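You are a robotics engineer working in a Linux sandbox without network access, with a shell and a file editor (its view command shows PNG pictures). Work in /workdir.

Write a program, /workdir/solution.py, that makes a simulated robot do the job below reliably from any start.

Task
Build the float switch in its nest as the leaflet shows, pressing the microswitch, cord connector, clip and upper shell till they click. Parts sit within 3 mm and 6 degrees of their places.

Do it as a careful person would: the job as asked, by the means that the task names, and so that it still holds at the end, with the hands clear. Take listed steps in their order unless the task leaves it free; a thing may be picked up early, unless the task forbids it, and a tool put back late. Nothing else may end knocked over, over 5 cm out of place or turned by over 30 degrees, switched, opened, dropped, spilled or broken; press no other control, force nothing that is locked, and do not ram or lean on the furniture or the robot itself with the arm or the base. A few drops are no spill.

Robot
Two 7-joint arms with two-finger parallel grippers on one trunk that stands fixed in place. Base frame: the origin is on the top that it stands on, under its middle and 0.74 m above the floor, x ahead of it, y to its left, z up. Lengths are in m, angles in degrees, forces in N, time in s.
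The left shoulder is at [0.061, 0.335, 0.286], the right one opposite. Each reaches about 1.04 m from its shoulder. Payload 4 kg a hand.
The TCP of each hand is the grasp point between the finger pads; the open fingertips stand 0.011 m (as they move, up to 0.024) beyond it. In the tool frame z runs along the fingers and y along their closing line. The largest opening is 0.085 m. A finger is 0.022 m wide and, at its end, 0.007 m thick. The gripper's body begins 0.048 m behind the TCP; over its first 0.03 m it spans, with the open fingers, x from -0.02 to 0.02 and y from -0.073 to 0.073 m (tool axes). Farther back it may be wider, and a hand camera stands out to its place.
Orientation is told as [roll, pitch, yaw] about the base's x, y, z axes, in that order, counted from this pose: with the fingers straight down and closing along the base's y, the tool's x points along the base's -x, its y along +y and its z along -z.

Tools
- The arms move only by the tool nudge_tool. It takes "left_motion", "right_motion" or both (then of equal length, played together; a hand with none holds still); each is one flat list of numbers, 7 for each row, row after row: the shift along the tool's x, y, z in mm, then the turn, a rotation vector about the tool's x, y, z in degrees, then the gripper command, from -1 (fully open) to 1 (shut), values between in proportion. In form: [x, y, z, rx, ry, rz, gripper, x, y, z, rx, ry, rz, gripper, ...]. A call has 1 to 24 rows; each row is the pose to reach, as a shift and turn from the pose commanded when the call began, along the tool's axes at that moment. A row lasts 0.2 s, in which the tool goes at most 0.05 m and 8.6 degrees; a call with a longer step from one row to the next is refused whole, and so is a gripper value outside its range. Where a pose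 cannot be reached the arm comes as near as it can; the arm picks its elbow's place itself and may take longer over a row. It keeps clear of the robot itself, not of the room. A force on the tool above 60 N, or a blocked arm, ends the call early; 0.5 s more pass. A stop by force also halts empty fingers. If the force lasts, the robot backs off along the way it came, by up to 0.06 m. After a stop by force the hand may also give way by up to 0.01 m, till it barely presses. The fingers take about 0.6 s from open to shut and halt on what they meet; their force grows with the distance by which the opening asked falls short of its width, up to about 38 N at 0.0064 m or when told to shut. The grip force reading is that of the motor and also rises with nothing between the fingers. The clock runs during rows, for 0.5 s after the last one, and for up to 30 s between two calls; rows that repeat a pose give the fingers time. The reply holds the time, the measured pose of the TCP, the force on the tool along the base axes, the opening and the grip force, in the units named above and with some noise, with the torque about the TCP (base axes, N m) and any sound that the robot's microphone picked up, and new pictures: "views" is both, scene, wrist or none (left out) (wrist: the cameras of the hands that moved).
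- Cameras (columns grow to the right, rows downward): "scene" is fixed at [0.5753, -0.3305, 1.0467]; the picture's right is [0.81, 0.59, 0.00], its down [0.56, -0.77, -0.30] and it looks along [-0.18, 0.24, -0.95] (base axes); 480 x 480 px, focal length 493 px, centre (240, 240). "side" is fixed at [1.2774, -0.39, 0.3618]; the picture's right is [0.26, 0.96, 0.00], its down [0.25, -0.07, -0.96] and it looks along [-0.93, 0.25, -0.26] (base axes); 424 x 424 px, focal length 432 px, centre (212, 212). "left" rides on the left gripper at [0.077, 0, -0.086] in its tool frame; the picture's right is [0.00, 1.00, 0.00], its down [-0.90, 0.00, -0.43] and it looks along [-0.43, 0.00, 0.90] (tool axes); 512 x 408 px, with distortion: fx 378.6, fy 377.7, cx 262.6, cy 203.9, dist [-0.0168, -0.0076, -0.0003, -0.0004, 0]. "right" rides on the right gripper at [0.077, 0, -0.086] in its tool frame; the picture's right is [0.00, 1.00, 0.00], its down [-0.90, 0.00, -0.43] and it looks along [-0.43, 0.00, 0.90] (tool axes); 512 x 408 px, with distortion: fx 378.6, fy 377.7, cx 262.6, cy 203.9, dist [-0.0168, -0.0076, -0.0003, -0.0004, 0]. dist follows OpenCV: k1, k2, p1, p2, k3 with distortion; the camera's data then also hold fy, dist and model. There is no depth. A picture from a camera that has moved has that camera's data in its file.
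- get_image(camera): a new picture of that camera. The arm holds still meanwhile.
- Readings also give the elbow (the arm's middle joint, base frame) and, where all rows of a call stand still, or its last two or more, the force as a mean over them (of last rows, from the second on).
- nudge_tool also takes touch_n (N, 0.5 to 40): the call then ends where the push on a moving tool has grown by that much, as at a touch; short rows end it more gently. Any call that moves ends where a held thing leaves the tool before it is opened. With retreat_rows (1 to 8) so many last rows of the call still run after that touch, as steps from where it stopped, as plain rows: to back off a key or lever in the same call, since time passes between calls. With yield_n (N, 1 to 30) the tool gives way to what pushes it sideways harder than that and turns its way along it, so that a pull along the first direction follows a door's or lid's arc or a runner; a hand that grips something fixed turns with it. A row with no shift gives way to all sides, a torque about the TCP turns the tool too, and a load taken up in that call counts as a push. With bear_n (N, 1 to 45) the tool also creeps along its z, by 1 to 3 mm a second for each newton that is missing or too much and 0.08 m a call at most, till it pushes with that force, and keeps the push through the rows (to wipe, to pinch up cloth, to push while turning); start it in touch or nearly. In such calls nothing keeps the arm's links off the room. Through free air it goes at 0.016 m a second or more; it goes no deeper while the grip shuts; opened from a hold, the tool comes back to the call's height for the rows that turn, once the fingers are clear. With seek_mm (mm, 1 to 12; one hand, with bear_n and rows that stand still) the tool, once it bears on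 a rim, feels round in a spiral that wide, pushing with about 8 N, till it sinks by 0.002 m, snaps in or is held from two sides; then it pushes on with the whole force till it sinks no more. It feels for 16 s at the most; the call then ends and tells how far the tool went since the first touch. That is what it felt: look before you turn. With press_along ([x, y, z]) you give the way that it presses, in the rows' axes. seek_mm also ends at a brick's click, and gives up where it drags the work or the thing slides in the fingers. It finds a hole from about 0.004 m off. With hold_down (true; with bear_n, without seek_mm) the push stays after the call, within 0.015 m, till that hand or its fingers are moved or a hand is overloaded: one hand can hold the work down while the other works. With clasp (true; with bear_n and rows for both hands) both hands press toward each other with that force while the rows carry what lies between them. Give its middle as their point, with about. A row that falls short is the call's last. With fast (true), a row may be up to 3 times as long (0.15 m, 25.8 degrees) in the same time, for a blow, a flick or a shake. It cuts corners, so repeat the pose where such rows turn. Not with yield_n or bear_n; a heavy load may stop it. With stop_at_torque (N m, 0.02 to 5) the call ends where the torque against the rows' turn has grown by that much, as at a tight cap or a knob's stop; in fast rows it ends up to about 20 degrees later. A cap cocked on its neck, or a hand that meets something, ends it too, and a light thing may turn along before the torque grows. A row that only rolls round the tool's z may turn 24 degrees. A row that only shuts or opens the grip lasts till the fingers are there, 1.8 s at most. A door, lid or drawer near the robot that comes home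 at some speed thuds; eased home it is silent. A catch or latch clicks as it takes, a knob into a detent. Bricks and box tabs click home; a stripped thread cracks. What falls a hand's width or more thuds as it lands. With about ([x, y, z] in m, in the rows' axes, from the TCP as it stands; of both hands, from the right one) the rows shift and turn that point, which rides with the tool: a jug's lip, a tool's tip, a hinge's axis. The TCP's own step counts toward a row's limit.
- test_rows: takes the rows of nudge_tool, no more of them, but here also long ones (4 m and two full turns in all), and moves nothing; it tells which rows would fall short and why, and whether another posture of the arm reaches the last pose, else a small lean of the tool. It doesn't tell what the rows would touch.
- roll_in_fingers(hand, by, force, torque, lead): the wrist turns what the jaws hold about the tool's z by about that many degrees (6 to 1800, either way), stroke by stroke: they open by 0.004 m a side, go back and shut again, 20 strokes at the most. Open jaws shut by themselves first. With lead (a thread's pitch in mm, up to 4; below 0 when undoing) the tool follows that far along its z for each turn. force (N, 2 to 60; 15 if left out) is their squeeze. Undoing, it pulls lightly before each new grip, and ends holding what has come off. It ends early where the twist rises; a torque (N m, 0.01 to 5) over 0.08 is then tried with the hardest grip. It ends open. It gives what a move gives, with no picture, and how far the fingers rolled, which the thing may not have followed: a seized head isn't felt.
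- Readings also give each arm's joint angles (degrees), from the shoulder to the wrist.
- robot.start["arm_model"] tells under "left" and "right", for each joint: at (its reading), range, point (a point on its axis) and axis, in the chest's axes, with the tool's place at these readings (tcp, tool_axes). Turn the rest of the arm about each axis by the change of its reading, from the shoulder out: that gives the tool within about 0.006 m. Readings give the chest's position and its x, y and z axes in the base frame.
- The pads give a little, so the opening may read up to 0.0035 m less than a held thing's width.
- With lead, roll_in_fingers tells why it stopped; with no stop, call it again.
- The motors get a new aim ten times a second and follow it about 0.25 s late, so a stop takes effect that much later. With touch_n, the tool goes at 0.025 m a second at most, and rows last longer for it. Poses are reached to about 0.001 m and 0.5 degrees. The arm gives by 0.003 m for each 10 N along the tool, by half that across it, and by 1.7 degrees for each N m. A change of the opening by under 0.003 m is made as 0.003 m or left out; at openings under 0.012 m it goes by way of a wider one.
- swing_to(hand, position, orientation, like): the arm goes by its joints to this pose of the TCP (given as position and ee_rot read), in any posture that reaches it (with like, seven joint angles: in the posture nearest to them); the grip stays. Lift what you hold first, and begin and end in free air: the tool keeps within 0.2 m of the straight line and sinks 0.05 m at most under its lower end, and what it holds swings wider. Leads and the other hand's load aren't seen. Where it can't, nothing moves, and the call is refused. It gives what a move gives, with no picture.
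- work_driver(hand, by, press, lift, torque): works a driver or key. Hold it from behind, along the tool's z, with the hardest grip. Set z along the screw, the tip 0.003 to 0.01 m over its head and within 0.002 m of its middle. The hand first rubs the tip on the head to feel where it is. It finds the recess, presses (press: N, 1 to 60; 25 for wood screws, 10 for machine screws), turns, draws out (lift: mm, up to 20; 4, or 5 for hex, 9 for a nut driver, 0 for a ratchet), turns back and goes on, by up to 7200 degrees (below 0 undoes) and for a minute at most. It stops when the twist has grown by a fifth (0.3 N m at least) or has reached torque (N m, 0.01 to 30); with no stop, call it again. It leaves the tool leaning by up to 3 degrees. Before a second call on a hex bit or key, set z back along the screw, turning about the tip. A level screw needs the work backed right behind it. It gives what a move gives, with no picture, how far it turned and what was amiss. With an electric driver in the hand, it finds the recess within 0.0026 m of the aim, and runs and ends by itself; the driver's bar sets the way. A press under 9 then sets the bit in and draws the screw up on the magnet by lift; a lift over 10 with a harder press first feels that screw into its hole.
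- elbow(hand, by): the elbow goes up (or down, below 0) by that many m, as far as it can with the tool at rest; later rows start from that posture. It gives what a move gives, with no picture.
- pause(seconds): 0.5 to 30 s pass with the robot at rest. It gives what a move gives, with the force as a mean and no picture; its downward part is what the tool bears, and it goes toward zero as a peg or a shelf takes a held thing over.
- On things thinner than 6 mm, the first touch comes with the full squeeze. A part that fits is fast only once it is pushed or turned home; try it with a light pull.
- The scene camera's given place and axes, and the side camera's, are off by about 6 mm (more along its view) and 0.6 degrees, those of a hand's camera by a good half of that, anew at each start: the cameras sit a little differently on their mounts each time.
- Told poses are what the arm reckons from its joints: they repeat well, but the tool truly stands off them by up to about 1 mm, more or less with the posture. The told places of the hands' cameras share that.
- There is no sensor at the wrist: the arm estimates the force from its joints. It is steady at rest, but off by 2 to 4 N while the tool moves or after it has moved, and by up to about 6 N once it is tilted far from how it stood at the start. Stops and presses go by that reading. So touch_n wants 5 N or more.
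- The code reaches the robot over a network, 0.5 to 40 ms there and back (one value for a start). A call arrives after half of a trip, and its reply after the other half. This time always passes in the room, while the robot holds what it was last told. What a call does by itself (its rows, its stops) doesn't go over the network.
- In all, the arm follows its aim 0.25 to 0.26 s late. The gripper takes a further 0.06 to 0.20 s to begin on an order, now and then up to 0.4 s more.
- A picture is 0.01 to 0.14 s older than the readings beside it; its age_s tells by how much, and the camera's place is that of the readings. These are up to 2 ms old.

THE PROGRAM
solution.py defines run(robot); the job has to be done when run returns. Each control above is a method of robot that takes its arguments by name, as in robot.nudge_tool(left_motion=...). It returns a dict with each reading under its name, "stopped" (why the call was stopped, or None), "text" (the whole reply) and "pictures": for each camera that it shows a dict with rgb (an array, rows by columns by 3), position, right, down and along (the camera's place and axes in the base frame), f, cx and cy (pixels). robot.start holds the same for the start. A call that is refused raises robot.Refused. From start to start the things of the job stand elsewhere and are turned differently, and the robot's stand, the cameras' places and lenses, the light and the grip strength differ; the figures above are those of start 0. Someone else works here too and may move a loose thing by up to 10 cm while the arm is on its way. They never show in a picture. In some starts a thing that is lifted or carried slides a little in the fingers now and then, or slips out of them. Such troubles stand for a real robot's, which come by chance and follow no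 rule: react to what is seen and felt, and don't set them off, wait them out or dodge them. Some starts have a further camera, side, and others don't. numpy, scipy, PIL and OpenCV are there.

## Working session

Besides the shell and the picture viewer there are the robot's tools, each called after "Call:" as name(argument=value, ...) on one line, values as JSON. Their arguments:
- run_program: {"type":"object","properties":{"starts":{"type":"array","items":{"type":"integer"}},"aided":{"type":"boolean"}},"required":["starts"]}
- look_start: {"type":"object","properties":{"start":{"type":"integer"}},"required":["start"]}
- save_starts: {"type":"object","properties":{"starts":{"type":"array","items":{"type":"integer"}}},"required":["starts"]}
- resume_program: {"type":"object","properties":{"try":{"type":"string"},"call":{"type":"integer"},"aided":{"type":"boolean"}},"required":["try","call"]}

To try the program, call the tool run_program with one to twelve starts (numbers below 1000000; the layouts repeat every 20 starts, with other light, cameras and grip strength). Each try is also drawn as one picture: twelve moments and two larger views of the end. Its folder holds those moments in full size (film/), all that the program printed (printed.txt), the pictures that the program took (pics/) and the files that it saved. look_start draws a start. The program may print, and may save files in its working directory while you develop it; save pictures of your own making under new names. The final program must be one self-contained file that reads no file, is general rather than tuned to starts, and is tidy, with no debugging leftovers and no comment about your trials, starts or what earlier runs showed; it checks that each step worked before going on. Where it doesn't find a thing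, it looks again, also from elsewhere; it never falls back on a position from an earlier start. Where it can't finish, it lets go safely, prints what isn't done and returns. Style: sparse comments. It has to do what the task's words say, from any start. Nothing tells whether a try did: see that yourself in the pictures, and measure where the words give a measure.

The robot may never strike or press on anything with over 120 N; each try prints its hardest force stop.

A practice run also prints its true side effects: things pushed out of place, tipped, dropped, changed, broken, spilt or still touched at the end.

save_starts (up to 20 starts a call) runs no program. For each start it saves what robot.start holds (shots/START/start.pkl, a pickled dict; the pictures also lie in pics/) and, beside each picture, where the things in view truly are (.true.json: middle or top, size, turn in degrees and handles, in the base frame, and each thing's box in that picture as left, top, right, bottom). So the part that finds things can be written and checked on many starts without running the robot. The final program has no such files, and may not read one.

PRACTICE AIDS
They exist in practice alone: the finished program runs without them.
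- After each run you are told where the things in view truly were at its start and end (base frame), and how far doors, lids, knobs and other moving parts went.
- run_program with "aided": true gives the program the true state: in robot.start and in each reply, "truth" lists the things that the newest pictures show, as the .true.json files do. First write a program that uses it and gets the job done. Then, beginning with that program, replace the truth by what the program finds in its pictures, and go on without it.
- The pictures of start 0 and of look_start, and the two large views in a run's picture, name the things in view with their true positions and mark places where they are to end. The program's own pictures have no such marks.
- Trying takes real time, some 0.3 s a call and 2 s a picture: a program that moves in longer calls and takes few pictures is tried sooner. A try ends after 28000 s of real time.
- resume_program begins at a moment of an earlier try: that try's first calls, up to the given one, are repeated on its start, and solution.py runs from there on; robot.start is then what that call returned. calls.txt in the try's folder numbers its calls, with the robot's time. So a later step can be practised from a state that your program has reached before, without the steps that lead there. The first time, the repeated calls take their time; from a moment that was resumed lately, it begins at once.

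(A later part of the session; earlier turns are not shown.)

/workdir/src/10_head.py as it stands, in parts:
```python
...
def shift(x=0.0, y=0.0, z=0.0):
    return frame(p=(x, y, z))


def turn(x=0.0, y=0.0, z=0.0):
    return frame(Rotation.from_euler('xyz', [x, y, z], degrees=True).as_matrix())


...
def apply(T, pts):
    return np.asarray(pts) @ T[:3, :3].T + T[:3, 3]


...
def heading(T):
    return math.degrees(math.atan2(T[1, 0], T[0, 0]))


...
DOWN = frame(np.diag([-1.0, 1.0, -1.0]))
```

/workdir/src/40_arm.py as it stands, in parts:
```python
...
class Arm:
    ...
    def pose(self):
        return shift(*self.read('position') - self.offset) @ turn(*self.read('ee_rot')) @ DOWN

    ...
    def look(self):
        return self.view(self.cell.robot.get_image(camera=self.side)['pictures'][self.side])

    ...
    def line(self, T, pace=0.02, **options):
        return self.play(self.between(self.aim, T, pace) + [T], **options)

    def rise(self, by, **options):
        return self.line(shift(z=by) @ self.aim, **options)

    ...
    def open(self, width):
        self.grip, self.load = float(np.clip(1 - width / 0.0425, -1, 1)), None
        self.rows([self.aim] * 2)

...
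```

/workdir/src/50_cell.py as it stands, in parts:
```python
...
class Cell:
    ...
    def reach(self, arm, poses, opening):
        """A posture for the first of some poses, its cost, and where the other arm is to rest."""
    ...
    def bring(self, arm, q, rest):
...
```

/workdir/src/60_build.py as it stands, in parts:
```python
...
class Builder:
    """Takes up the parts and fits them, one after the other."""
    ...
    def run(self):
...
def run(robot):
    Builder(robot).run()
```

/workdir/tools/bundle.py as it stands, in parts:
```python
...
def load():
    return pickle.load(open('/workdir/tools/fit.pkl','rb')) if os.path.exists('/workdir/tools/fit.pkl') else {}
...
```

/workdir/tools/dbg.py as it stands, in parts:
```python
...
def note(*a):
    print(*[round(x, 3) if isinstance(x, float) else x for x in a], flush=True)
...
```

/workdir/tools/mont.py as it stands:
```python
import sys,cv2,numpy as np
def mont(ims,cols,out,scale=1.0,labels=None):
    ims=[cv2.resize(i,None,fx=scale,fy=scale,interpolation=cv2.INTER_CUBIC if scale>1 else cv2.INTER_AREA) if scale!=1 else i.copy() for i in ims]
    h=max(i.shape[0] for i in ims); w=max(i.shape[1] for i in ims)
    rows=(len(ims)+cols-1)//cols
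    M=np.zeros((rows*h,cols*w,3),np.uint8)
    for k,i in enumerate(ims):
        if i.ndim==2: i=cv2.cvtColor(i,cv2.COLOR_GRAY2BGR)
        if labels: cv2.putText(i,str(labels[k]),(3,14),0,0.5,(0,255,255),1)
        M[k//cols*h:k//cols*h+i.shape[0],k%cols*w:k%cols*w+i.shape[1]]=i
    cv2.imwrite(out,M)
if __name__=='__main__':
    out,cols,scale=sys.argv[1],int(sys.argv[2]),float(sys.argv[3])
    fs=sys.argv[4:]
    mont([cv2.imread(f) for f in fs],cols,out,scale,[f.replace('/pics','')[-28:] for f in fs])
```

```bash
cd /workdir && cat src/60_build.py tools/dbg.py tools/build.py tools/show.py tools/lib.py
```

```text
# ---------------------------------------------------------------- handling

Grasp = collections.namedtuple('Grasp', 'cost arm posture rest spin hold opening direct')
TILTS = sorted(itertools.product(range(-32, 33, 8), range(-18, 19, 6)), key=lambda t: abs(t[0]) + 2.5 * abs(t[1]))


class Builder:
    """Takes up the parts and fits them, one after the other."""

    def __init__(self, robot):
        self.cell = Cell(robot)

    def base(self, part):
        """The built part that another sits in."""
        shell, cage = self.cell.parts[0], self.cell.parts[3]
        return None if part is shell else cage if part.name in ('striker', 'steel ball', 'clip') else shell

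    def goal(self, part):
        base, home = self.base(part), self.cell.nest @ SEAT @ part.place
        return upright(base.pose @ inv(base.place) @ part.place if base else home, home[2, 3])

    def grasps(self, part, pose, tilts, direct):
        """Ways to take a part at a pose; direct ones serve to fit it, too."""
        cell = self.cell
        for (pitch, roll), spin, flip in itertools.product(tilts, part.turns, (0, 180)):
            if spin == 180:
                continue
            turned = pose @ turn(z=spin)
            for spare, along in ((0.016, 0), (0.008, 0), (0.008, -0.004), (0.008, 0.004)):
                hold = (shift(part.grip_x + along, 0, part.grip_z if direct else 0.004) @ turn(x=roll, y=pitch)
                        @ turn(z=flip) @ DOWN @ shift(z=-tip_reach(part.width)))
                tips = apply(turned @ hold, np.vstack([finger_points(part.width + s) for s in (0, spare)]))
                hold = shift(z=max(0, (cell.height(tips, part) + 0.0015 - tips[:, 2]).max())) @ hold
                corners = apply(hold, [(x, s * part.width / 2, tip_reach(part.width)) for s in SIDES for x in (-0.006, 0.006)])
                if corners[:, 2].reshape(2, 2).min(1).max() <= part.grip_limit:
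                    break
            else:
                continue
            for arm in cell.arms:
                q, cost, rest = cell.reach(arm, self.column(turned @ hold), part.width + spare)
                if q is None:
                    continue
                cost += np.abs(q - arm.joints).max() / 200 + 0.5 * (spare < 0.016) + 0.5 * (along != 0)
                if direct:
                    ends = [cell.reach(arm, self.column(self.goal(part) @ turn(z=a) @ hold), part.width)
                            for a in part.turns]
                    cost += min(c + np.abs(end - q).max() / 200 if end is not None else math.inf for end, c, _ in ends)
                if cost < math.inf:
                    yield Grasp(cost, arm, q, rest, spin, hold, part.width + spare, direct)

    def column(self, T):
        """A pose of the tool with the one above it from which it is approached."""
        return [shift(z=max(self.cell.headroom() + 0.035 - T[2, 3], 0.03)) @ T, T]

    def best_grasp(self, part):
        for tilt, direct in [((0, 0), True)] + [(tilt, False) for tilt in TILTS]:
            options = list(self.grasps(part, upright(part.pose), [tilt], direct))
            if options:
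                note('grasp', tilt, direct, [(o.arm.side, round(o.cost, 2)) for o in options][:6])  # dbg
                return min(options, key=lambda grasp: grasp.cost)
        raise Trouble(f'no hand can get at the {part.name}')

    def track(self, view, part, reach=0.006):
        """Measures a part again that should be where it was."""
        _, T = search(view, part.model, [part.pose], reach)[0]
        T, share = fit([view], part.model, T, LYING)
        note('track', pose_text(T), share)  # dbg
        if share < 0.25:
            raise Trouble(f'the {part.name} is no longer there')
        part.pose = shift(*T[:3, 3]) @ turn(z=heading(part.pose)) if part.round else T

    def pick(self, part):
        """Finds a part and lifts it; gives the grasp and the part's pose in the tool's frame."""
        cell = self.cell
        cell.find(part)
        grasp = self.best_grasp(part)
        arm, hold = grasp.arm, grasp.hold
        part.pose = part.pose @ turn(z=grasp.spin)
        cell.bring(arm, grasp.posture, grasp.rest)
        arm.open(grasp.opening)
        self.track(arm.look(), part)
        tips = apply(hold, finger_points(grasp.opening))
        arm.line(shift(z=part.model.high[2] + 0.006 - tips[:, 2].min()) @ upright(part.pose) @ hold)
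        self.track(arm.look(), part, 0.003)
        if not arm.feel(upright(part.pose, part.pose[2, 3]) @ hold, slow=0.004):
            raise Trouble(f'a finger met something beside the {part.name}')
        arm.open(0)
        if abs(arm.width - part.width) > 0.0035:
            raise Trouble(f'the fingers did not close on the {part.name}')
        view = arm.look()
        held = inv(view.tool) @ part.pose
        held = turn(x=-math.degrees(math.asin(held[1, 2]))) @ held
        held[1, 3] = 0
        T, share = fit([view], part.model, view.tool @ held, (1, 0.5, 0.2, 0.5, 0.5, 3))
        held = inv(view.tool) @ T
        note('gripped', pose_text(T), share, 'width', arm.width, 'in hand', pose_text(hold @ held))  # dbg
        arm.load, part.pose, part.spot = part, None, None
        arm.rise(cell.headroom(part) - arm.pose[2, 3] + tip_reach(part.width))
        return grasp, self.in_hand(arm.look(), part, held)

    def in_hand(self, view, part, held):
        T, share = fit([view], part.model, view.tool @ held, (2, 0.5, 2, 0.5, 4, 2))
        note('in hand', pose_text(inv(held) @ inv(view.tool) @ T), share, view.arm.width)  # dbg
        return held

    def free_places(self, part):
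        """Poses on clear bench round the nest."""
        cell, chart = self.cell, self.cell.overview
        odd, seen = chart.band(chart.odd, 0, part.radius + 0.02)
        for pts in chart.pts[::12, ::12][((odd[..., 0] < 0.01) & (seen > 0.98))[::12, ::12]]:
            around = level(np.vstack([circle(*pts[:2], r) for r in (0.01, part.radius, part.radius + 0.025)]), 0)
            if np.linalg.norm(pts - cell.nest[:3, 3]) < 0.3 and not cell.height(around, part).any():
                yield pts * [1, 1, 0]

    def set_down(self, arm, part, held):
        """Stands a part on the bench where it can be taken well."""
        cell = self.cell
        here = arm.pose[:3, 3]
        spots = sorted(self.free_places(part),
                       key=lambda p: np.linalg.norm(p - here) + np.linalg.norm(p - cell.nest[:3, 3]) / 2)
        for limit, spot, yaw in itertools.product((1.5, 4, math.inf), spots[:120], (0, 180, 90, 270)):
            pose = shift(*spot) @ turn(z=heading(cell.nest) + yaw)
            q, cost, rest = cell.reach(arm, self.column(pose @ inv(held)), part.width + 0.01)
            if cost < limit and any(g.cost + cost < limit + 1 for g in self.grasps(part, pose, [(0, 0)], True)):
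                break
        else:
            raise Trouble(f'no room for the {part.name}')
        note('set down at', pose_text(pose))  # dbg
        cell.bring(arm, q, rest)
        arm.feel(shift(z=-0.002) @ pose @ inv(held), slow=0.008)
        arm.open(part.width + 0.012)
        part.pose, part.spot = pose, spot

    def update(self, view, part=None, held=None):
        """Measures the nest, with what is built in it, and the part that takes the next one."""
        cell = self.cell
        hand = [] if held is None else [part.model.faces(view.tool @ held)]
        nest, share = fit([view], NEST, cell.nest, (1.5, 1.5, 0.7, 0.05, 0.05, 0.5), others=cell.covers() + hand)
        note('nest moved', pose_text(inv(cell.nest) @ nest), share)  # dbg
        nest = upright(nest, nest[2, 3])
        for p in cell.built:
            p.pose = nest @ inv(cell.nest) @ p.pose
        cell.nest = nest
        base = part and self.base(part)
        if base:
            T, share = fit([view], base.model, base.pose, (0.4, 0.4, 0.1, 0.05, 0.05, 0.5),
                           others=cell.covers([base]) + hand, spreads=(1.5, 1, 0.8))
            note('base moved', pose_text(inv(base.pose) @ T), share)  # dbg
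            base.pose = T

    def bear(self, arm, forces, watch=None):
        """Pushes straight down, harder and harder, till something clicks."""
        clicks, way = self.cell.clicks, -UP - 0.15 * unit(np.r_[arm.pose[:2, 3] - arm.chain.foot, 0])
        for force in forces:
            arm.rows([arm.aim] * 6, bear_n=force, press_along=(unit(way) @ arm.aim[:3, :3]).tolist())
            felt = arm.read('contact_force')
            note('bear', force, felt, arm.read('moment'), way, watch and pose_text(watch()))  # dbg
            if self.cell.clicks > clicks:
                return True
        return False

    def press(self, arm, part):
        """Pushes a part home with the shut fingertips."""
        arm.open(0)
        tool = upright(arm.pose @ DOWN) @ DOWN
        tool[:3, 3] = apply(part.pose, part.press) + tip_reach(0) * UP
        arm.line(shift(z=0.008) @ tool)
        arm.feel(shift(z=-0.004) @ tool, slow=0.012)
        return self.bear(arm, (12, 20, 28, 36, 45, 45), lambda: inv(tool) @ arm.pose)

    def inspect(self, arm, part):
        cell = self.cell
        view = arm.look()
        self.update(view)
        for p in cell.built[::-1][:3]:
            T, share = fit([view], p.model, p.pose, (1.5, 1.5, 1.5, 2, 2, 2), others=cell.covers([p]) + [NEST.faces(cell.nest)])
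            note('built', p.name, pose_text(inv(cell.nest @ SEAT) @ T), share, truth_text(cell, p))  # dbg
            if p is part:
                p.pose = T

    def place(self, arm, part, held):
        cell = self.cell
        options = []
        for a in part.turns:
            q, cost, rest = cell.reach(arm, self.column(self.goal(part) @ turn(z=a) @ inv(held)), part.width + 0.01)
            if q is not None and (not part.round or abs(wrap(2 * (heading(inv(held)) + a))) < 20):
                options.append((cost + np.abs(q - arm.joints).max() / 200, q, rest, held @ turn(z=-a)))
        if not options:
            raise Trouble('cannot reach')
        _, q, rest, held = min(options, key=lambda option: option[0])
        cell.bring(arm, q, rest)
        view = arm.look()
        held = self.in_hand(view, part, held)
        self.update(view, part, held)
        top = max([0.0134] + [p.pose[2, 3] + p.model.high[2] for p in cell.built])
        above = top + 0.003 - self.goal(part)[2, 3]
        arm.line(shift(z=above) @ self.goal(part) @ inv(held))
        view = arm.look()
        held = self.in_hand(view, part, held)
        self.update(view, part, held)
        goal = self.goal(part)
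        note('hover error', pose_text(inv(goal) @ view.tool @ held))  # dbg
        arm.line(shift(z=above) @ goal @ inv(held))
        depth = 0.0075 if part.round else -0.003
        arm.feel(shift(z=depth) @ goal @ inv(held), slow=min(above - depth, 0.018))
        note('down', pose_text(inv(goal) @ arm.pose @ held), arm.read('contact_force'))  # dbg
        self.in_hand(arm.look(), part, held)
        clicks = cell.clicks
        if not part.round:
            self.bear(arm, (10,), lambda: inv(goal) @ arm.pose @ held)
        part.pose = arm.pose @ held if not part.round else goal
        arm.open(part.width + 0.007)
        cell.built.append(part)
        arm.rise(0.035)
        self.inspect(arm, part)
        if part.press is not None and cell.clicks == clicks:
            self.press(arm, part)
            arm.rise(0.03)
            arm.open(0.05)
            self.inspect(arm, part)

    def run(self):
        cell = self.cell
        cell.survey()
        for part in cell.parts:
            note('=====', part.name, cell.last['time'], len(cell.robot.log))  # dbg
            for attempt in range(5):
                try:
                    grasp, held = self.pick(part)
                    if not grasp.direct:
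                        self.set_down(grasp.arm, part, held)
                        continue
                    self.place(grasp.arm, part, held)
                    break
                except Trouble as trouble:
                    note('TROUBLE', trouble)  # dbg
                    for arm in cell.arms:
                        if arm.load:
                            return
            else:
                return
        for arm in cell.arms:
            arm.park()


def run(robot):
    Builder(robot).run()


import pickle, time as _time
np.set_printoptions(precision=4, suppress=True, linewidth=170)
def note(*a):
    print(*[round(x, 3) if isinstance(x, float) else x for x in a], flush=True)
def pose_text(T):
    return '(%.1f %.1f %.1f | %.1f %.1f %.1f)' % (*T[:3, 3] * 1000, *Rotation.from_matrix(T[:3, :3]).as_euler('xyz', degrees=True))
_TRUTH = {}
def truth_text(cell, p):
    t = _TRUTH.get(p.name.replace('clip', 'cage clip'))
    if not t: return ''
    c = apply(inv(cell.nest @ SEAT), t['centre']) * 1000
    return 'TRUE c(%.1f %.1f %.1f) yaw %.0f tilt %s z %s' % (*c, wrap(t['yaw'] - heading(cell.nest)), t['tilt'], t['foot_top_z'])
_KEYS = ('time', 'left_', 'right_', 'left joints', 'right joints', 'chest', 'picture', 'truth')
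def trace(cell, name, a):
    extra = [l for l in cell.last['text'].split('\n') if l and not l.startswith(_KEYS)]
    if extra: print('   [%s t=%.1f]' % (name, cell.last['time']), ' / '.join(extra)[:400])
_run = run
REPLAY = None
class _Spy:
    def __init__(s, robot):
        s.r = robot; s.start = robot.start; s.Refused = robot.Refused; s.log = []; s.old = []
        if REPLAY:
            import glob
            s.start, old = pickle.load(open(glob.glob('/workdir/runs/%03d_*' % REPLAY[0])[0] + '/log.pkl', 'rb'))
            s.old = old[:REPLAY[1]]
    def __getattr__(s, k):
        def f(**a):
            if len(s.log) < len(s.old):
                k0, a0, o = s.old[len(s.log)]
                if k0 != k: raise SystemExit('replay diverged at %d: %s / %s' % (len(s.log), k0, k))
                if len(s.log) == len(s.old) - 1: print('>>>>> LIVE')
            else:
                o = getattr(s.r, k)(**a)
            for t in o.get('truth', []) or []: _TRUTH[t['name']] = t
            s.log.append((k, a, o))
            return o
        return f
def run(robot):
    spy = _Spy(robot); t0 = _time.time()
    try:
        _run(spy)
    finally:
        print('END sim time', max([o.get('time', 0) for _, _, o in spy.log] + [0]), 'calls', len(spy.log), 'real', round(_time.time() - t0))
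        pickle.dump((dict(spy.start), spy.log), open('log.pkl', 'wb'))
import glob,sys,re
src=''.join(open(f).read() for f in sorted(glob.glob('/workdir/src/*.py')))
if 'final' in sys.argv:
    src=''.join(l for l in src.splitlines(True) if not l.rstrip().endswith('# dbg'))
else:
    src+=open('/workdir/tools/dbg.py').read()
    for f in sys.argv[1:]: src+=open(f).read()
compile(src,'solution.py','exec')
open('/workdir/solution.py','w').write(src); print(len(src.splitlines()),'lines')
import pickle,sys,cv2,numpy as np,glob
sys.path.insert(0,'/workdir/tools')
from mont import mont
# usage: show.py run t0 t1 [cols scale x0 x1 y0 y1]
import os,json
d=glob.glob(f'/workdir/runs/{int(sys.argv[1]):03d}_*')[0]; a,b=int(sys.argv[2]),int(sys.argv[3])
cols,scale,x0,x1,y0,y1=(list(map(float,sys.argv[4:]))+[4,1.6,130,400,150,408][len(sys.argv)-4:])
fs=[f for f in sorted(glob.glob(d+'/pics/*.png')) if a<=int(os.path.basename(f).split('_')[0])<=b]
ims=[(255*(cv2.imread(f)[int(y0):int(y1),int(x0):int(x1)]/255.)**0.75).astype(np.uint8) for f in fs]
mont(ims,int(cols),'/workdir/view/a.png',scale,[os.path.basename(f)[:-4] for f in fs]); print(len(fs))
import sys,pickle,json,glob
sys.path.insert(0,'/workdir/tools')
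from mont import mont
for f in sorted(glob.glob('/workdir/src/[0-3]*.py')): exec(compile(open(f).read(),f,'exec'))
np.set_printoptions(precision=3,suppress=True,linewidth=170)
class FakeArm:
    def __init__(s,w=0.0851): s.mount=np.eye(4); s.width=w
def draw(view,items,half=None,scale=3,others=(),gamma=0.7,centre=None):
    im=(255*(view.rgb[...,::-1]/255)**gamma).astype(np.uint8)
    Es=[Edges(view,m,T,2,others=others,spacing=2.5) for m,T in items]
    uv=np.vstack([e.uv for e in Es])
    c=(uv.min(0)+uv.max(0))/2 if centre is None else np.array(centre)
    if half is None: half=int((uv.max(0)-uv.min(0)).max()/2+8)
    c=np.round(c).astype(int)
    hx,hy=(half,half) if np.isscalar(half) else half
    M=np.array([[scale,0,scale*(hx-c[0])],[0,scale,scale*(hy-c[1])]],float)
    out=cv2.warpAffine(im,M,(int(2*hx*scale),int(2*hy*scale)),flags=cv2.INTER_CUBIC)
    for e,col in zip(Es,[(255,0,255),(0,255,255),(0,255,0),(255,255,0),(0,0,255),(255,0,0),(255,255,255),(0,128,255),(128,0,255)]):
        for p in e.uv@M[:,:2].T+M[:,2]: cv2.circle(out,tuple(np.round(p*8).astype(int)),7,col,-1,cv2.LINE_AA,3)
    return out
```

View /workdir/start0/pics/000_scene.png

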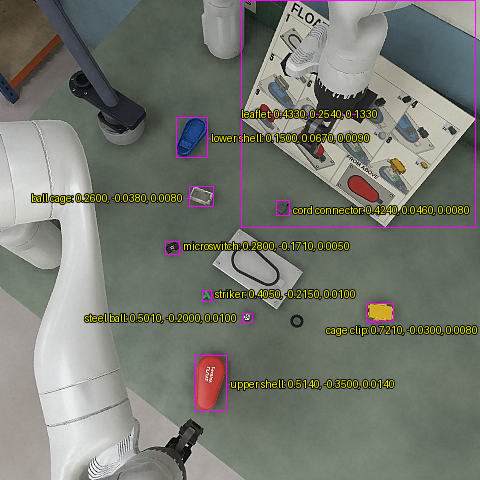

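```bash
cd /workdir && ls runs/009_start0 runs/009_start0/film && ls runs/009_start0/pics | tail -30 && tail -45 runs/009_start0/calls.txt | cut -c1-200
```

```text
runs/009_start0:
calls.txt
film
film.png
log.pkl
pics
printed.txt
solution.py

runs/009_start0/film:
00_0s.png
01_14s.png
02_44s.png
03_61s.png
04_86s.png
05_104s.png
06_131s.png
07_156s.png
08_199s.png
09_236s.png
10_298s.png
11_335s.png
232_right.json
232_right.png
234_right.json
234_right.png
238_right.json
238_right.png
242_right.json
242_right.png
252_right.json
252_right.png
255_right.json
255_right.png
258_right.json
258_right.png
260_right.json
260_right.png
263_right.json
263_right.png
266_right.json
266_right.png
268_right.json
268_right.png
270_right.json
270_right.png
273_right.json
273_right.png
277_right.json
277_right.png
290_right.json
290_right.png
213 276.3 s nudge_tool
214 278.0 s nudge_tool
215 279.7 s nudge_tool
216 281.4 s nudge_tool
217 282.5 s nudge_tool
218 283.8 s nudge_tool
219 283.8 s get_image
220 284.9 s nudge_tool
221 287.0 s swing_to
222 287.0 s get_image
223 289.1 s swing_to
224 290.4 s nudge_tool
225 290.4 s get_image
226 291.8 s nudge_tool
227 291.8 s get_image
228 294.4 s nudge_tool
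229 296.2 s nudge_tool
230 296.2 s get_image
231 297.7 s nudge_tool
232 297.7 s get_image
233 300.0 s swing_to
234 300.0 s get_image
235 301.2 s nudge_tool
236 301.2 s get_image
237 302.3 s nudge_tool
238 306.6 s nudge_tool
239 306.7 s get_image
240 308.4 s nudge_tool
241 310.3 s nudge_tool
242 311.4 s nudge_tool
243 311.4 s get_image
244 313.1 s nudge_tool
245 314.2 s nudge_tool
246 316.9 s nudge_tool
247 318.6 s nudge_tool
248 320.3 s nudge_tool
249 322.0 s nudge_tool
250 323.7 s nudge_tool
251 325.4 s nudge_tool
252 327.1 s nudge_tool
253 328.2 s nudge_tool
254 329.7 s nudge_tool
255 329.7 s get_image
256 330.8 s nudge_tool
257 335.1 s swing_to
```

```bash
cd /workdir && python3 tools/show.py 9 252 290 4 1.5 110 420 120 408
```

```text
11
```

View /workdir/view/a.png

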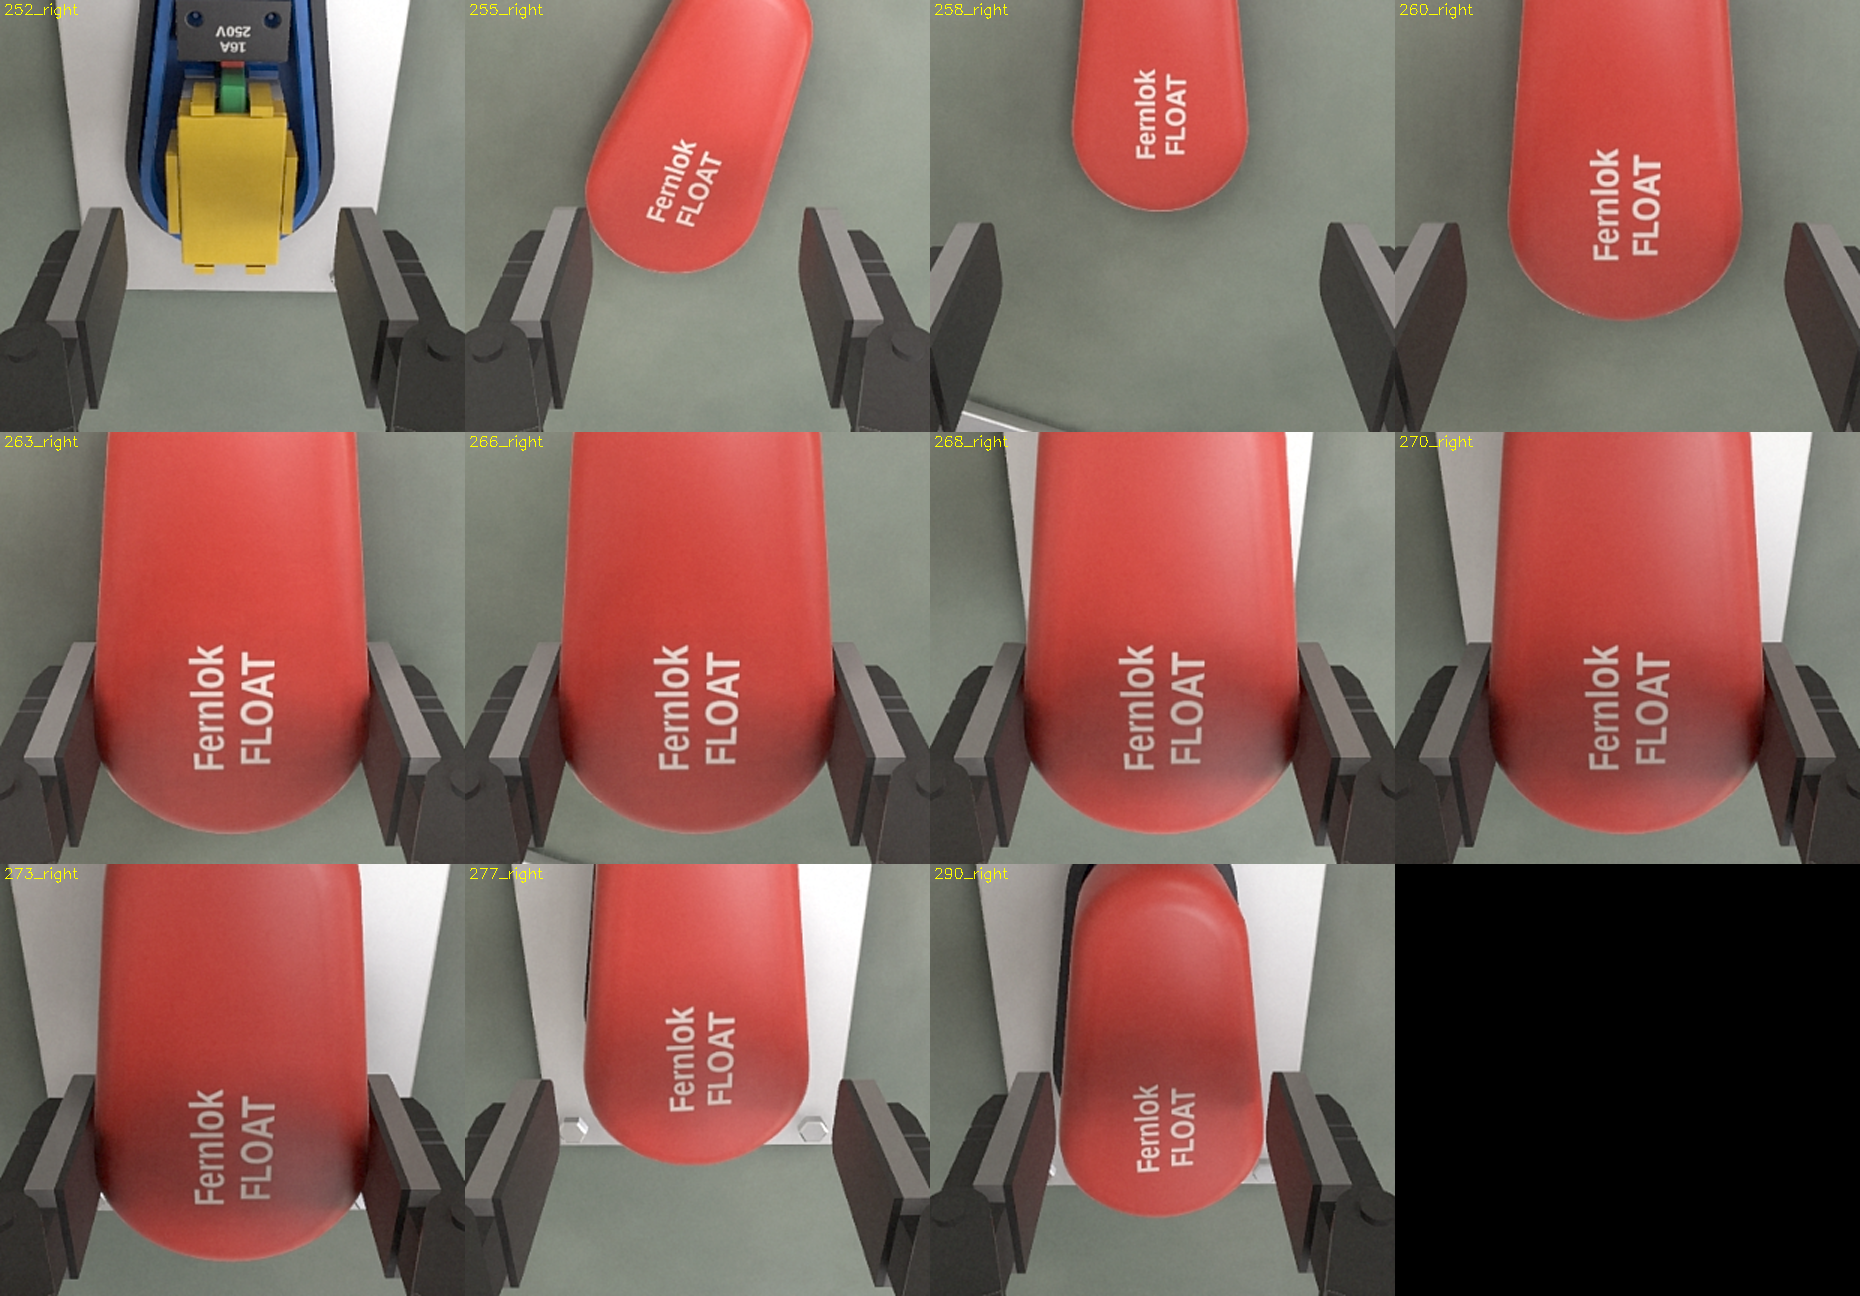

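View /workdir/runs/009_start0/film.png

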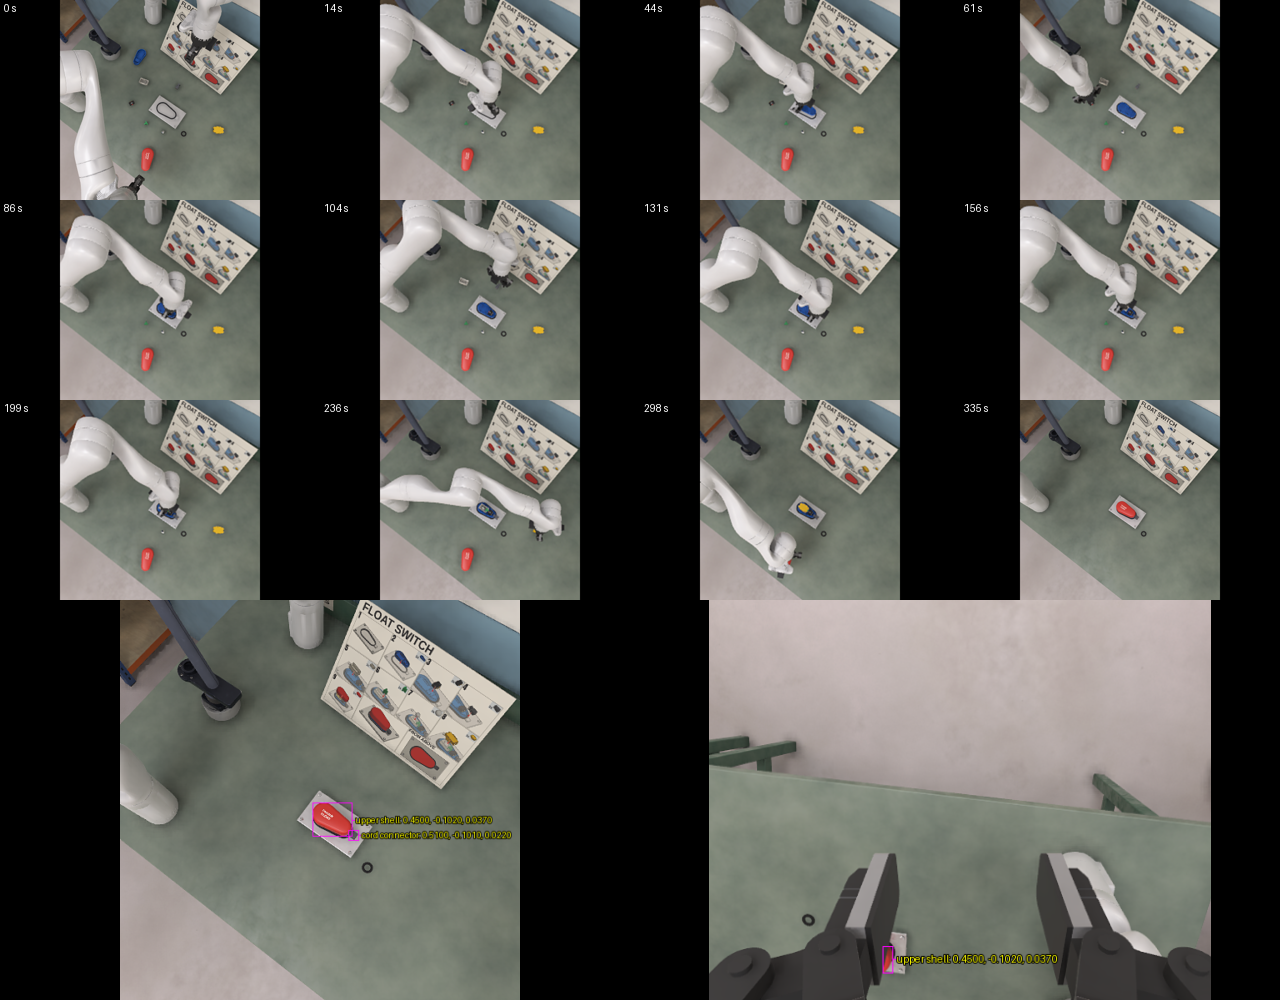

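```bash
cd /workdir && ls view runs && python3 - <<'E'
import pickle
start,log=pickle.load(open('runs/009_start0/log.pkl','rb'))
for i in (218,238,242,254):
    k,a,o=log[i]
    print(i,k)
    for t in o.get('truth',[]) or []:
        print('  ',t)
E
```

```text
runs:
002_start0
003_start0
004_start0
005_start0
006_start9
007_start9
008_start0
009_start0

view:
a.png
b.png
c.png
d.png
218 get_image
   {'name': 'lower shell', 'centre': [0.452, -0.1, 0.017], 'size': [0.102, 0.052, 0.017], 'yaw': 0.0, 'tilt': 0, 'foot_top_z': [0.008, 0.025]}
   {'name': 'ball cage', 'centre': [0.434, -0.1, 0.02], 'size': [0.046, 0.027, 0.016], 'yaw': 0.0, 'tilt': 0, 'foot_top_z': [0.012, 0.028]}
   {'name': 'striker', 'centre': [0.456, -0.1, 0.025], 'size': [0.016, 0.019, 0.02], 'yaw': 0.0, 'tilt': 0, 'foot_top_z': [0.015, 0.035]}
   {'name': 'steel ball', 'centre': [0.431, -0.1, 0.025], 'size': [0.019, 0.019, 0.019], 'yaw': -26.0, 'tilt': 3, 'foot_top_z': [0.014, 0.035]}
   {'name': 'microswitch', 'centre': [0.475, -0.1, 0.023], 'size': [0.019, 0.028, 0.01], 'yaw': 0.0, 'tilt': 0, 'foot_top_z': [0.018, 0.029]}
   {'name': 'cord connector', 'centre': [0.51, -0.1, 0.022], 'size': [0.03, 0.016, 0.016], 'yaw': -1.0, 'tilt': 0, 'foot_top_z': [0.014, 0.03]}
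   {'name': 'cage clip', 'centre': [0.434, -0.1, 0.032], 'size': [0.052, 0.033, 0.016], 'yaw': 0.0, 'tilt': 0, 'foot_top_z': [0.024, 0.04]}
   {'name': 'upper shell', 'centre': [0.514, -0.35, 0.014], 'size': [0.106, 0.057, 0.028], 'yaw': -64.0, 'tilt': 0, 'foot_top_z': [0.0, 0.029]}
   {'name': 'leaflet', 'centre': [0.433, 0.254, 0.133], 'size': [0.42, 0.193, 0.265], 'yaw': -5.0, 'tilt': 0, 'foot_top_z': [0.0, 0.265]}
238 get_image
   {'name': 'lower shell', 'centre': [0.453, -0.1, 0.017], 'size': [0.102, 0.052, 0.017], 'yaw': 0.0, 'tilt': 0, 'foot_top_z': [0.008, 0.025]}
   {'name': 'ball cage', 'centre': [0.435, -0.1, 0.02], 'size': [0.046, 0.027, 0.016], 'yaw': 0.0, 'tilt': 0, 'foot_top_z': [0.012, 0.028]}
   {'name': 'striker', 'centre': [0.456, -0.1, 0.025], 'size': [0.016, 0.019, 0.02], 'yaw': 0.0, 'tilt': 0, 'foot_top_z': [0.015, 0.035]}
   {'name': 'steel ball', 'centre': [0.431, -0.1, 0.025], 'size': [0.019, 0.019, 0.019], 'yaw': -26.0, 'tilt': 3, 'foot_top_z': [0.014, 0.035]}
   {'name': 'microswitch', 'centre': [0.475, -0.1, 0.023], 'size': [0.019, 0.028, 0.01], 'yaw': 0.0, 'tilt': 0, 'foot_top_z': [0.018, 0.029]}
   {'name': 'cord connector', 'centre': [0.51, -0.1, 0.022], 'size': [0.03, 0.016, 0.016], 'yaw': -1.0, 'tilt': 0, 'foot_top_z': [0.014, 0.03]}
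   {'name': 'cage clip', 'centre': [0.435, -0.1, 0.032], 'size': [0.052, 0.033, 0.016], 'yaw': 1.0, 'tilt': 0, 'foot_top_z': [0.024, 0.04]}
   {'name': 'upper shell', 'centre': [0.45, -0.1, 0.037], 'size': [0.106, 0.057, 0.028], 'yaw': 0.0, 'tilt': 4, 'foot_top_z': [0.019, 0.055]}
   {'name': 'leaflet', 'centre': [0.433, 0.254, 0.133], 'size': [0.42, 0.193, 0.265], 'yaw': -5.0, 'tilt': 0, 'foot_top_z': [0.0, 0.265]}
242 get_image
   {'name': 'lower shell', 'centre': [0.453, -0.1, 0.017], 'size': [0.102, 0.052, 0.017], 'yaw': 0.0, 'tilt': 0, 'foot_top_z': [0.008, 0.025]}
   {'name': 'ball cage', 'centre': [0.435, -0.1, 0.02], 'size': [0.046, 0.027, 0.016], 'yaw': 0.0, 'tilt': 0, 'foot_top_z': [0.012, 0.028]}
   {'name': 'striker', 'centre': [0.456, -0.1, 0.025], 'size': [0.016, 0.019, 0.02], 'yaw': 0.0, 'tilt': 0, 'foot_top_z': [0.015, 0.035]}
   {'name': 'steel ball', 'centre': [0.431, -0.1, 0.024], 'size': [0.019, 0.019, 0.019], 'yaw': -26.0, 'tilt': 3, 'foot_top_z': [0.014, 0.035]}
   {'name': 'microswitch', 'centre': [0.475, -0.1, 0.023], 'size': [0.019, 0.028, 0.01], 'yaw': 0.0, 'tilt': 0, 'foot_top_z': [0.018, 0.029]}
   {'name': 'cord connector', 'centre': [0.511, -0.1, 0.022], 'size': [0.03, 0.016, 0.016], 'yaw': -1.0, 'tilt': 0, 'foot_top_z': [0.014, 0.03]}
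   {'name': 'cage clip', 'centre': [0.435, -0.1, 0.032], 'size': [0.052, 0.033, 0.016], 'yaw': 1.0, 'tilt': 0, 'foot_top_z': [0.024, 0.04]}
   {'name': 'upper shell', 'centre': [0.451, -0.101, 0.037], 'size': [0.106, 0.057, 0.028], 'yaw': 0.0, 'tilt': 6, 'foot_top_z': [0.017, 0.056]}
   {'name': 'leaflet', 'centre': [0.433, 0.254, 0.133], 'size': [0.42, 0.193, 0.265], 'yaw': -5.0, 'tilt': 0, 'foot_top_z': [0.0, 0.265]}
254 get_image
   {'name': 'lower shell', 'centre': [0.452, -0.1, 0.017], 'size': [0.102, 0.052, 0.017], 'yaw': 0.0, 'tilt': 0, 'foot_top_z': [0.008, 0.025]}
   {'name': 'ball cage', 'centre': [0.434, -0.101, 0.02], 'size': [0.046, 0.027, 0.016], 'yaw': 0.0, 'tilt': 0, 'foot_top_z': [0.012, 0.028]}
   {'name': 'striker', 'centre': [0.455, -0.101, 0.025], 'size': [0.016, 0.019, 0.02], 'yaw': 0.0, 'tilt': 0, 'foot_top_z': [0.015, 0.035]}
   {'name': 'steel ball', 'centre': [0.43, -0.101, 0.024], 'size': [0.019, 0.019, 0.019], 'yaw': -26.0, 'tilt': 4, 'foot_top_z': [0.014, 0.035]}
   {'name': 'microswitch', 'centre': [0.474, -0.1, 0.023], 'size': [0.019, 0.028, 0.01], 'yaw': 0.0, 'tilt': 0, 'foot_top_z': [0.018, 0.029]}
   {'name': 'cord connector', 'centre': [0.51, -0.101, 0.022], 'size': [0.03, 0.016, 0.016], 'yaw': -1.0, 'tilt': 0, 'foot_top_z': [0.014, 0.03]}
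   {'name': 'cage clip', 'centre': [0.434, -0.101, 0.032], 'size': [0.052, 0.033, 0.016], 'yaw': 0.0, 'tilt': 0, 'foot_top_z': [0.024, 0.04]}
   {'name': 'upper shell', 'centre': [0.45, -0.102, 0.037], 'size': [0.106, 0.057, 0.028], 'yaw': 1.0, 'tilt': 6, 'foot_top_z': [0.017, 0.056]}
   {'name': 'leaflet', 'centre': [0.433, 0.254, 0.133], 'size': [0.42, 0.193, 0.265], 'yaw': -5.0, 'tilt': 0, 'foot_top_z': [0.0, 0.265]}
```

```bash
cd /workdir && for r in runs/00[2-8]*; do echo $r $(ls $r/pics | grep png | wc -l); done; ls runs/002_start0/pics | grep png | head -40; cat tools/mont.py
```

```text
runs/002_start0 17
runs/003_start0 49
runs/004_start0 4
runs/005_start0 97
runs/006_start9 35
runs/007_start9 4
runs/008_start0 94
000_left.png
000_right.png
000_scene.png
000_side.png
003_left.png
004_left.png
006_left.png
007_left.png
008_left.png
009_left.png
011_left.png
012_left.png
013_left.png
014_left.png
016_left.png
017_left.png
018_left.png
import sys,cv2,numpy as np
def mont(ims,cols,out,scale=1.0,labels=None):
    ims=[cv2.resize(i,None,fx=scale,fy=scale,interpolation=cv2.INTER_CUBIC if scale>1 else cv2.INTER_AREA) if scale!=1 else i.copy() for i in ims]
    h=max(i.shape[0] for i in ims); w=max(i.shape[1] for i in ims)
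    rows=(len(ims)+cols-1)//cols
    M=np.zeros((rows*h,cols*w,3),np.uint8)
    for k,i in enumerate(ims):
        if i.ndim==2: i=cv2.cvtColor(i,cv2.COLOR_GRAY2BGR)
        if labels: cv2.putText(i,str(labels[k]),(3,14),0,0.5,(0,255,255),1)
        M[k//cols*h:k//cols*h+i.shape[0],k%cols*w:k%cols*w+i.shape[1]]=i
    cv2.imwrite(out,M)
if __name__=='__main__':
    out,cols,scale=sys.argv[1],int(sys.argv[2]),float(sys.argv[3])
    fs=sys.argv[4:]
    mont([cv2.imread(f) for f in fs],cols,out,scale,[f.replace('/pics','')[-28:] for f in fs])
```

```bash
cd /workdir && python3 tools/mont.py view/a.png 3 1.2 runs/002_start0/pics/00[6-9]_left.png runs/002_start0/pics/01[1-4]_left.png runs/002_start0/pics/017_left.png
```

```text
(no output)
```

View /workdir/view/a.png

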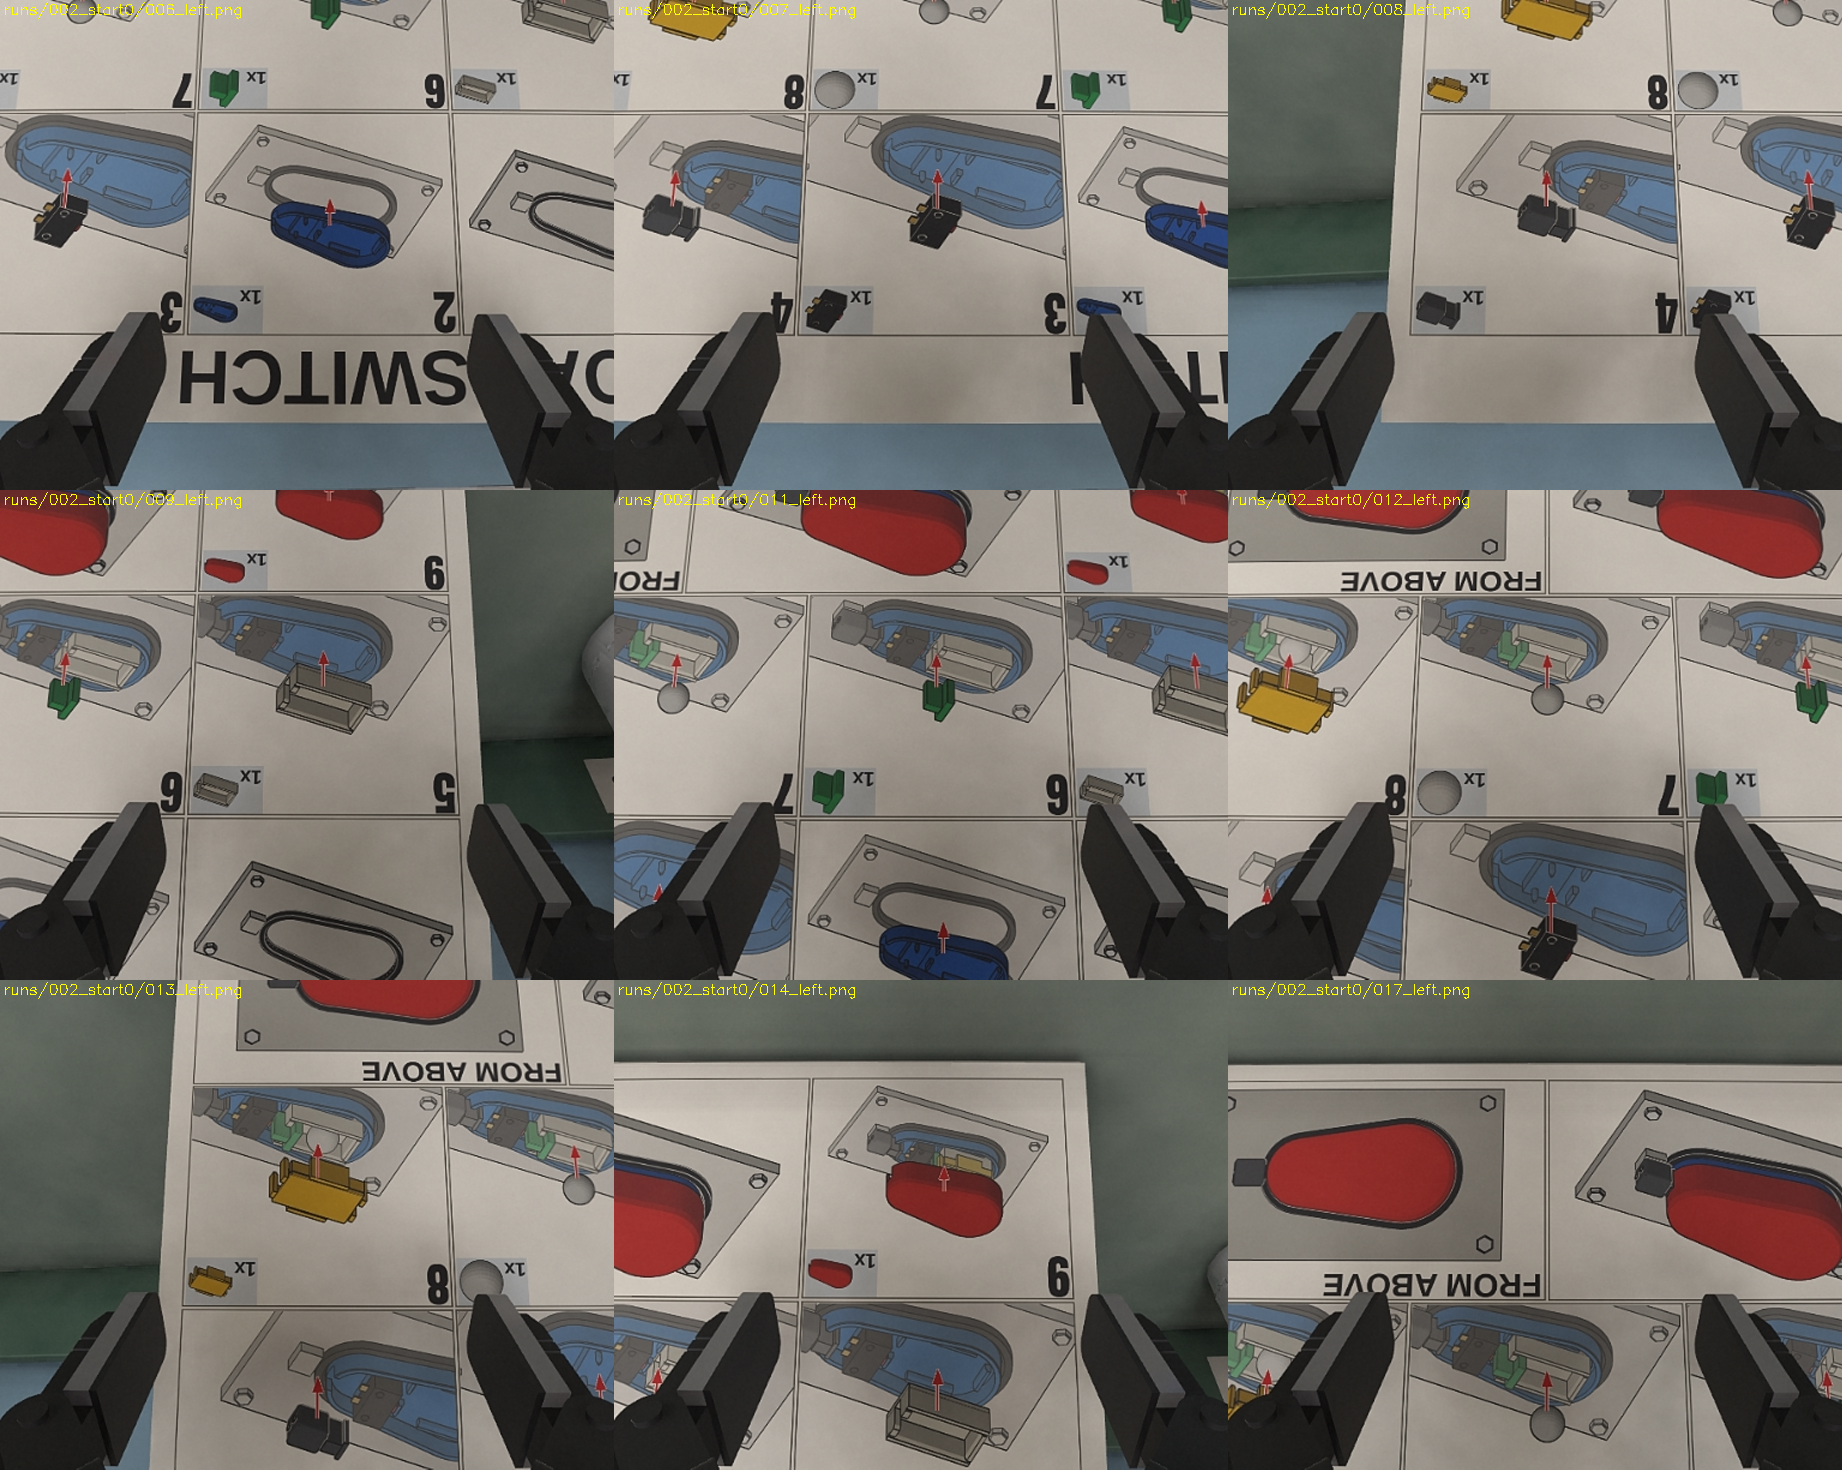

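```bash
cd /workdir && cat > tools/x_side.py <<'E'
def side_views(cell, x, yaws, tilt=42, z=0.025):
    P = apply(cell.nest, (x, 0, z))
    for yaw in yaws:
        for arm in cell.arms:
            T = shift(*P) @ turn(z=heading(cell.nest) + yaw) @ turn(y=-tilt) @ DOWN @ shift(-0.03, 0, -0.045)
            q, cost, rest = cell.reach(arm, [shift(z=0.05) @ T, T], 0.085)
            if q is None: continue
            try:
                cell.bring(arm, q, rest)
                arm.open(0.085)
                arm.line(T, touch_n=10)
                v = arm.look()
                note('side view', yaw, arm.side, v.pose[:3, 3], v.pose[:3, 2], len(cell.robot.log))
                arm.rise(0.06)
                break
            except (Trouble, cell.robot.Refused) as e:
                note('side view failed', yaw, e)
E
cat > tools/x1.py <<'E'
REPLAY=(9,257)
def _run(robot):
    b=Builder(robot); b.run()
    side_views(b.cell, 0.04, (90, 135, 45, 225))
E
python3 tools/build.py tools/x_side.py tools/x1.py
```

```text
1425 lines
```

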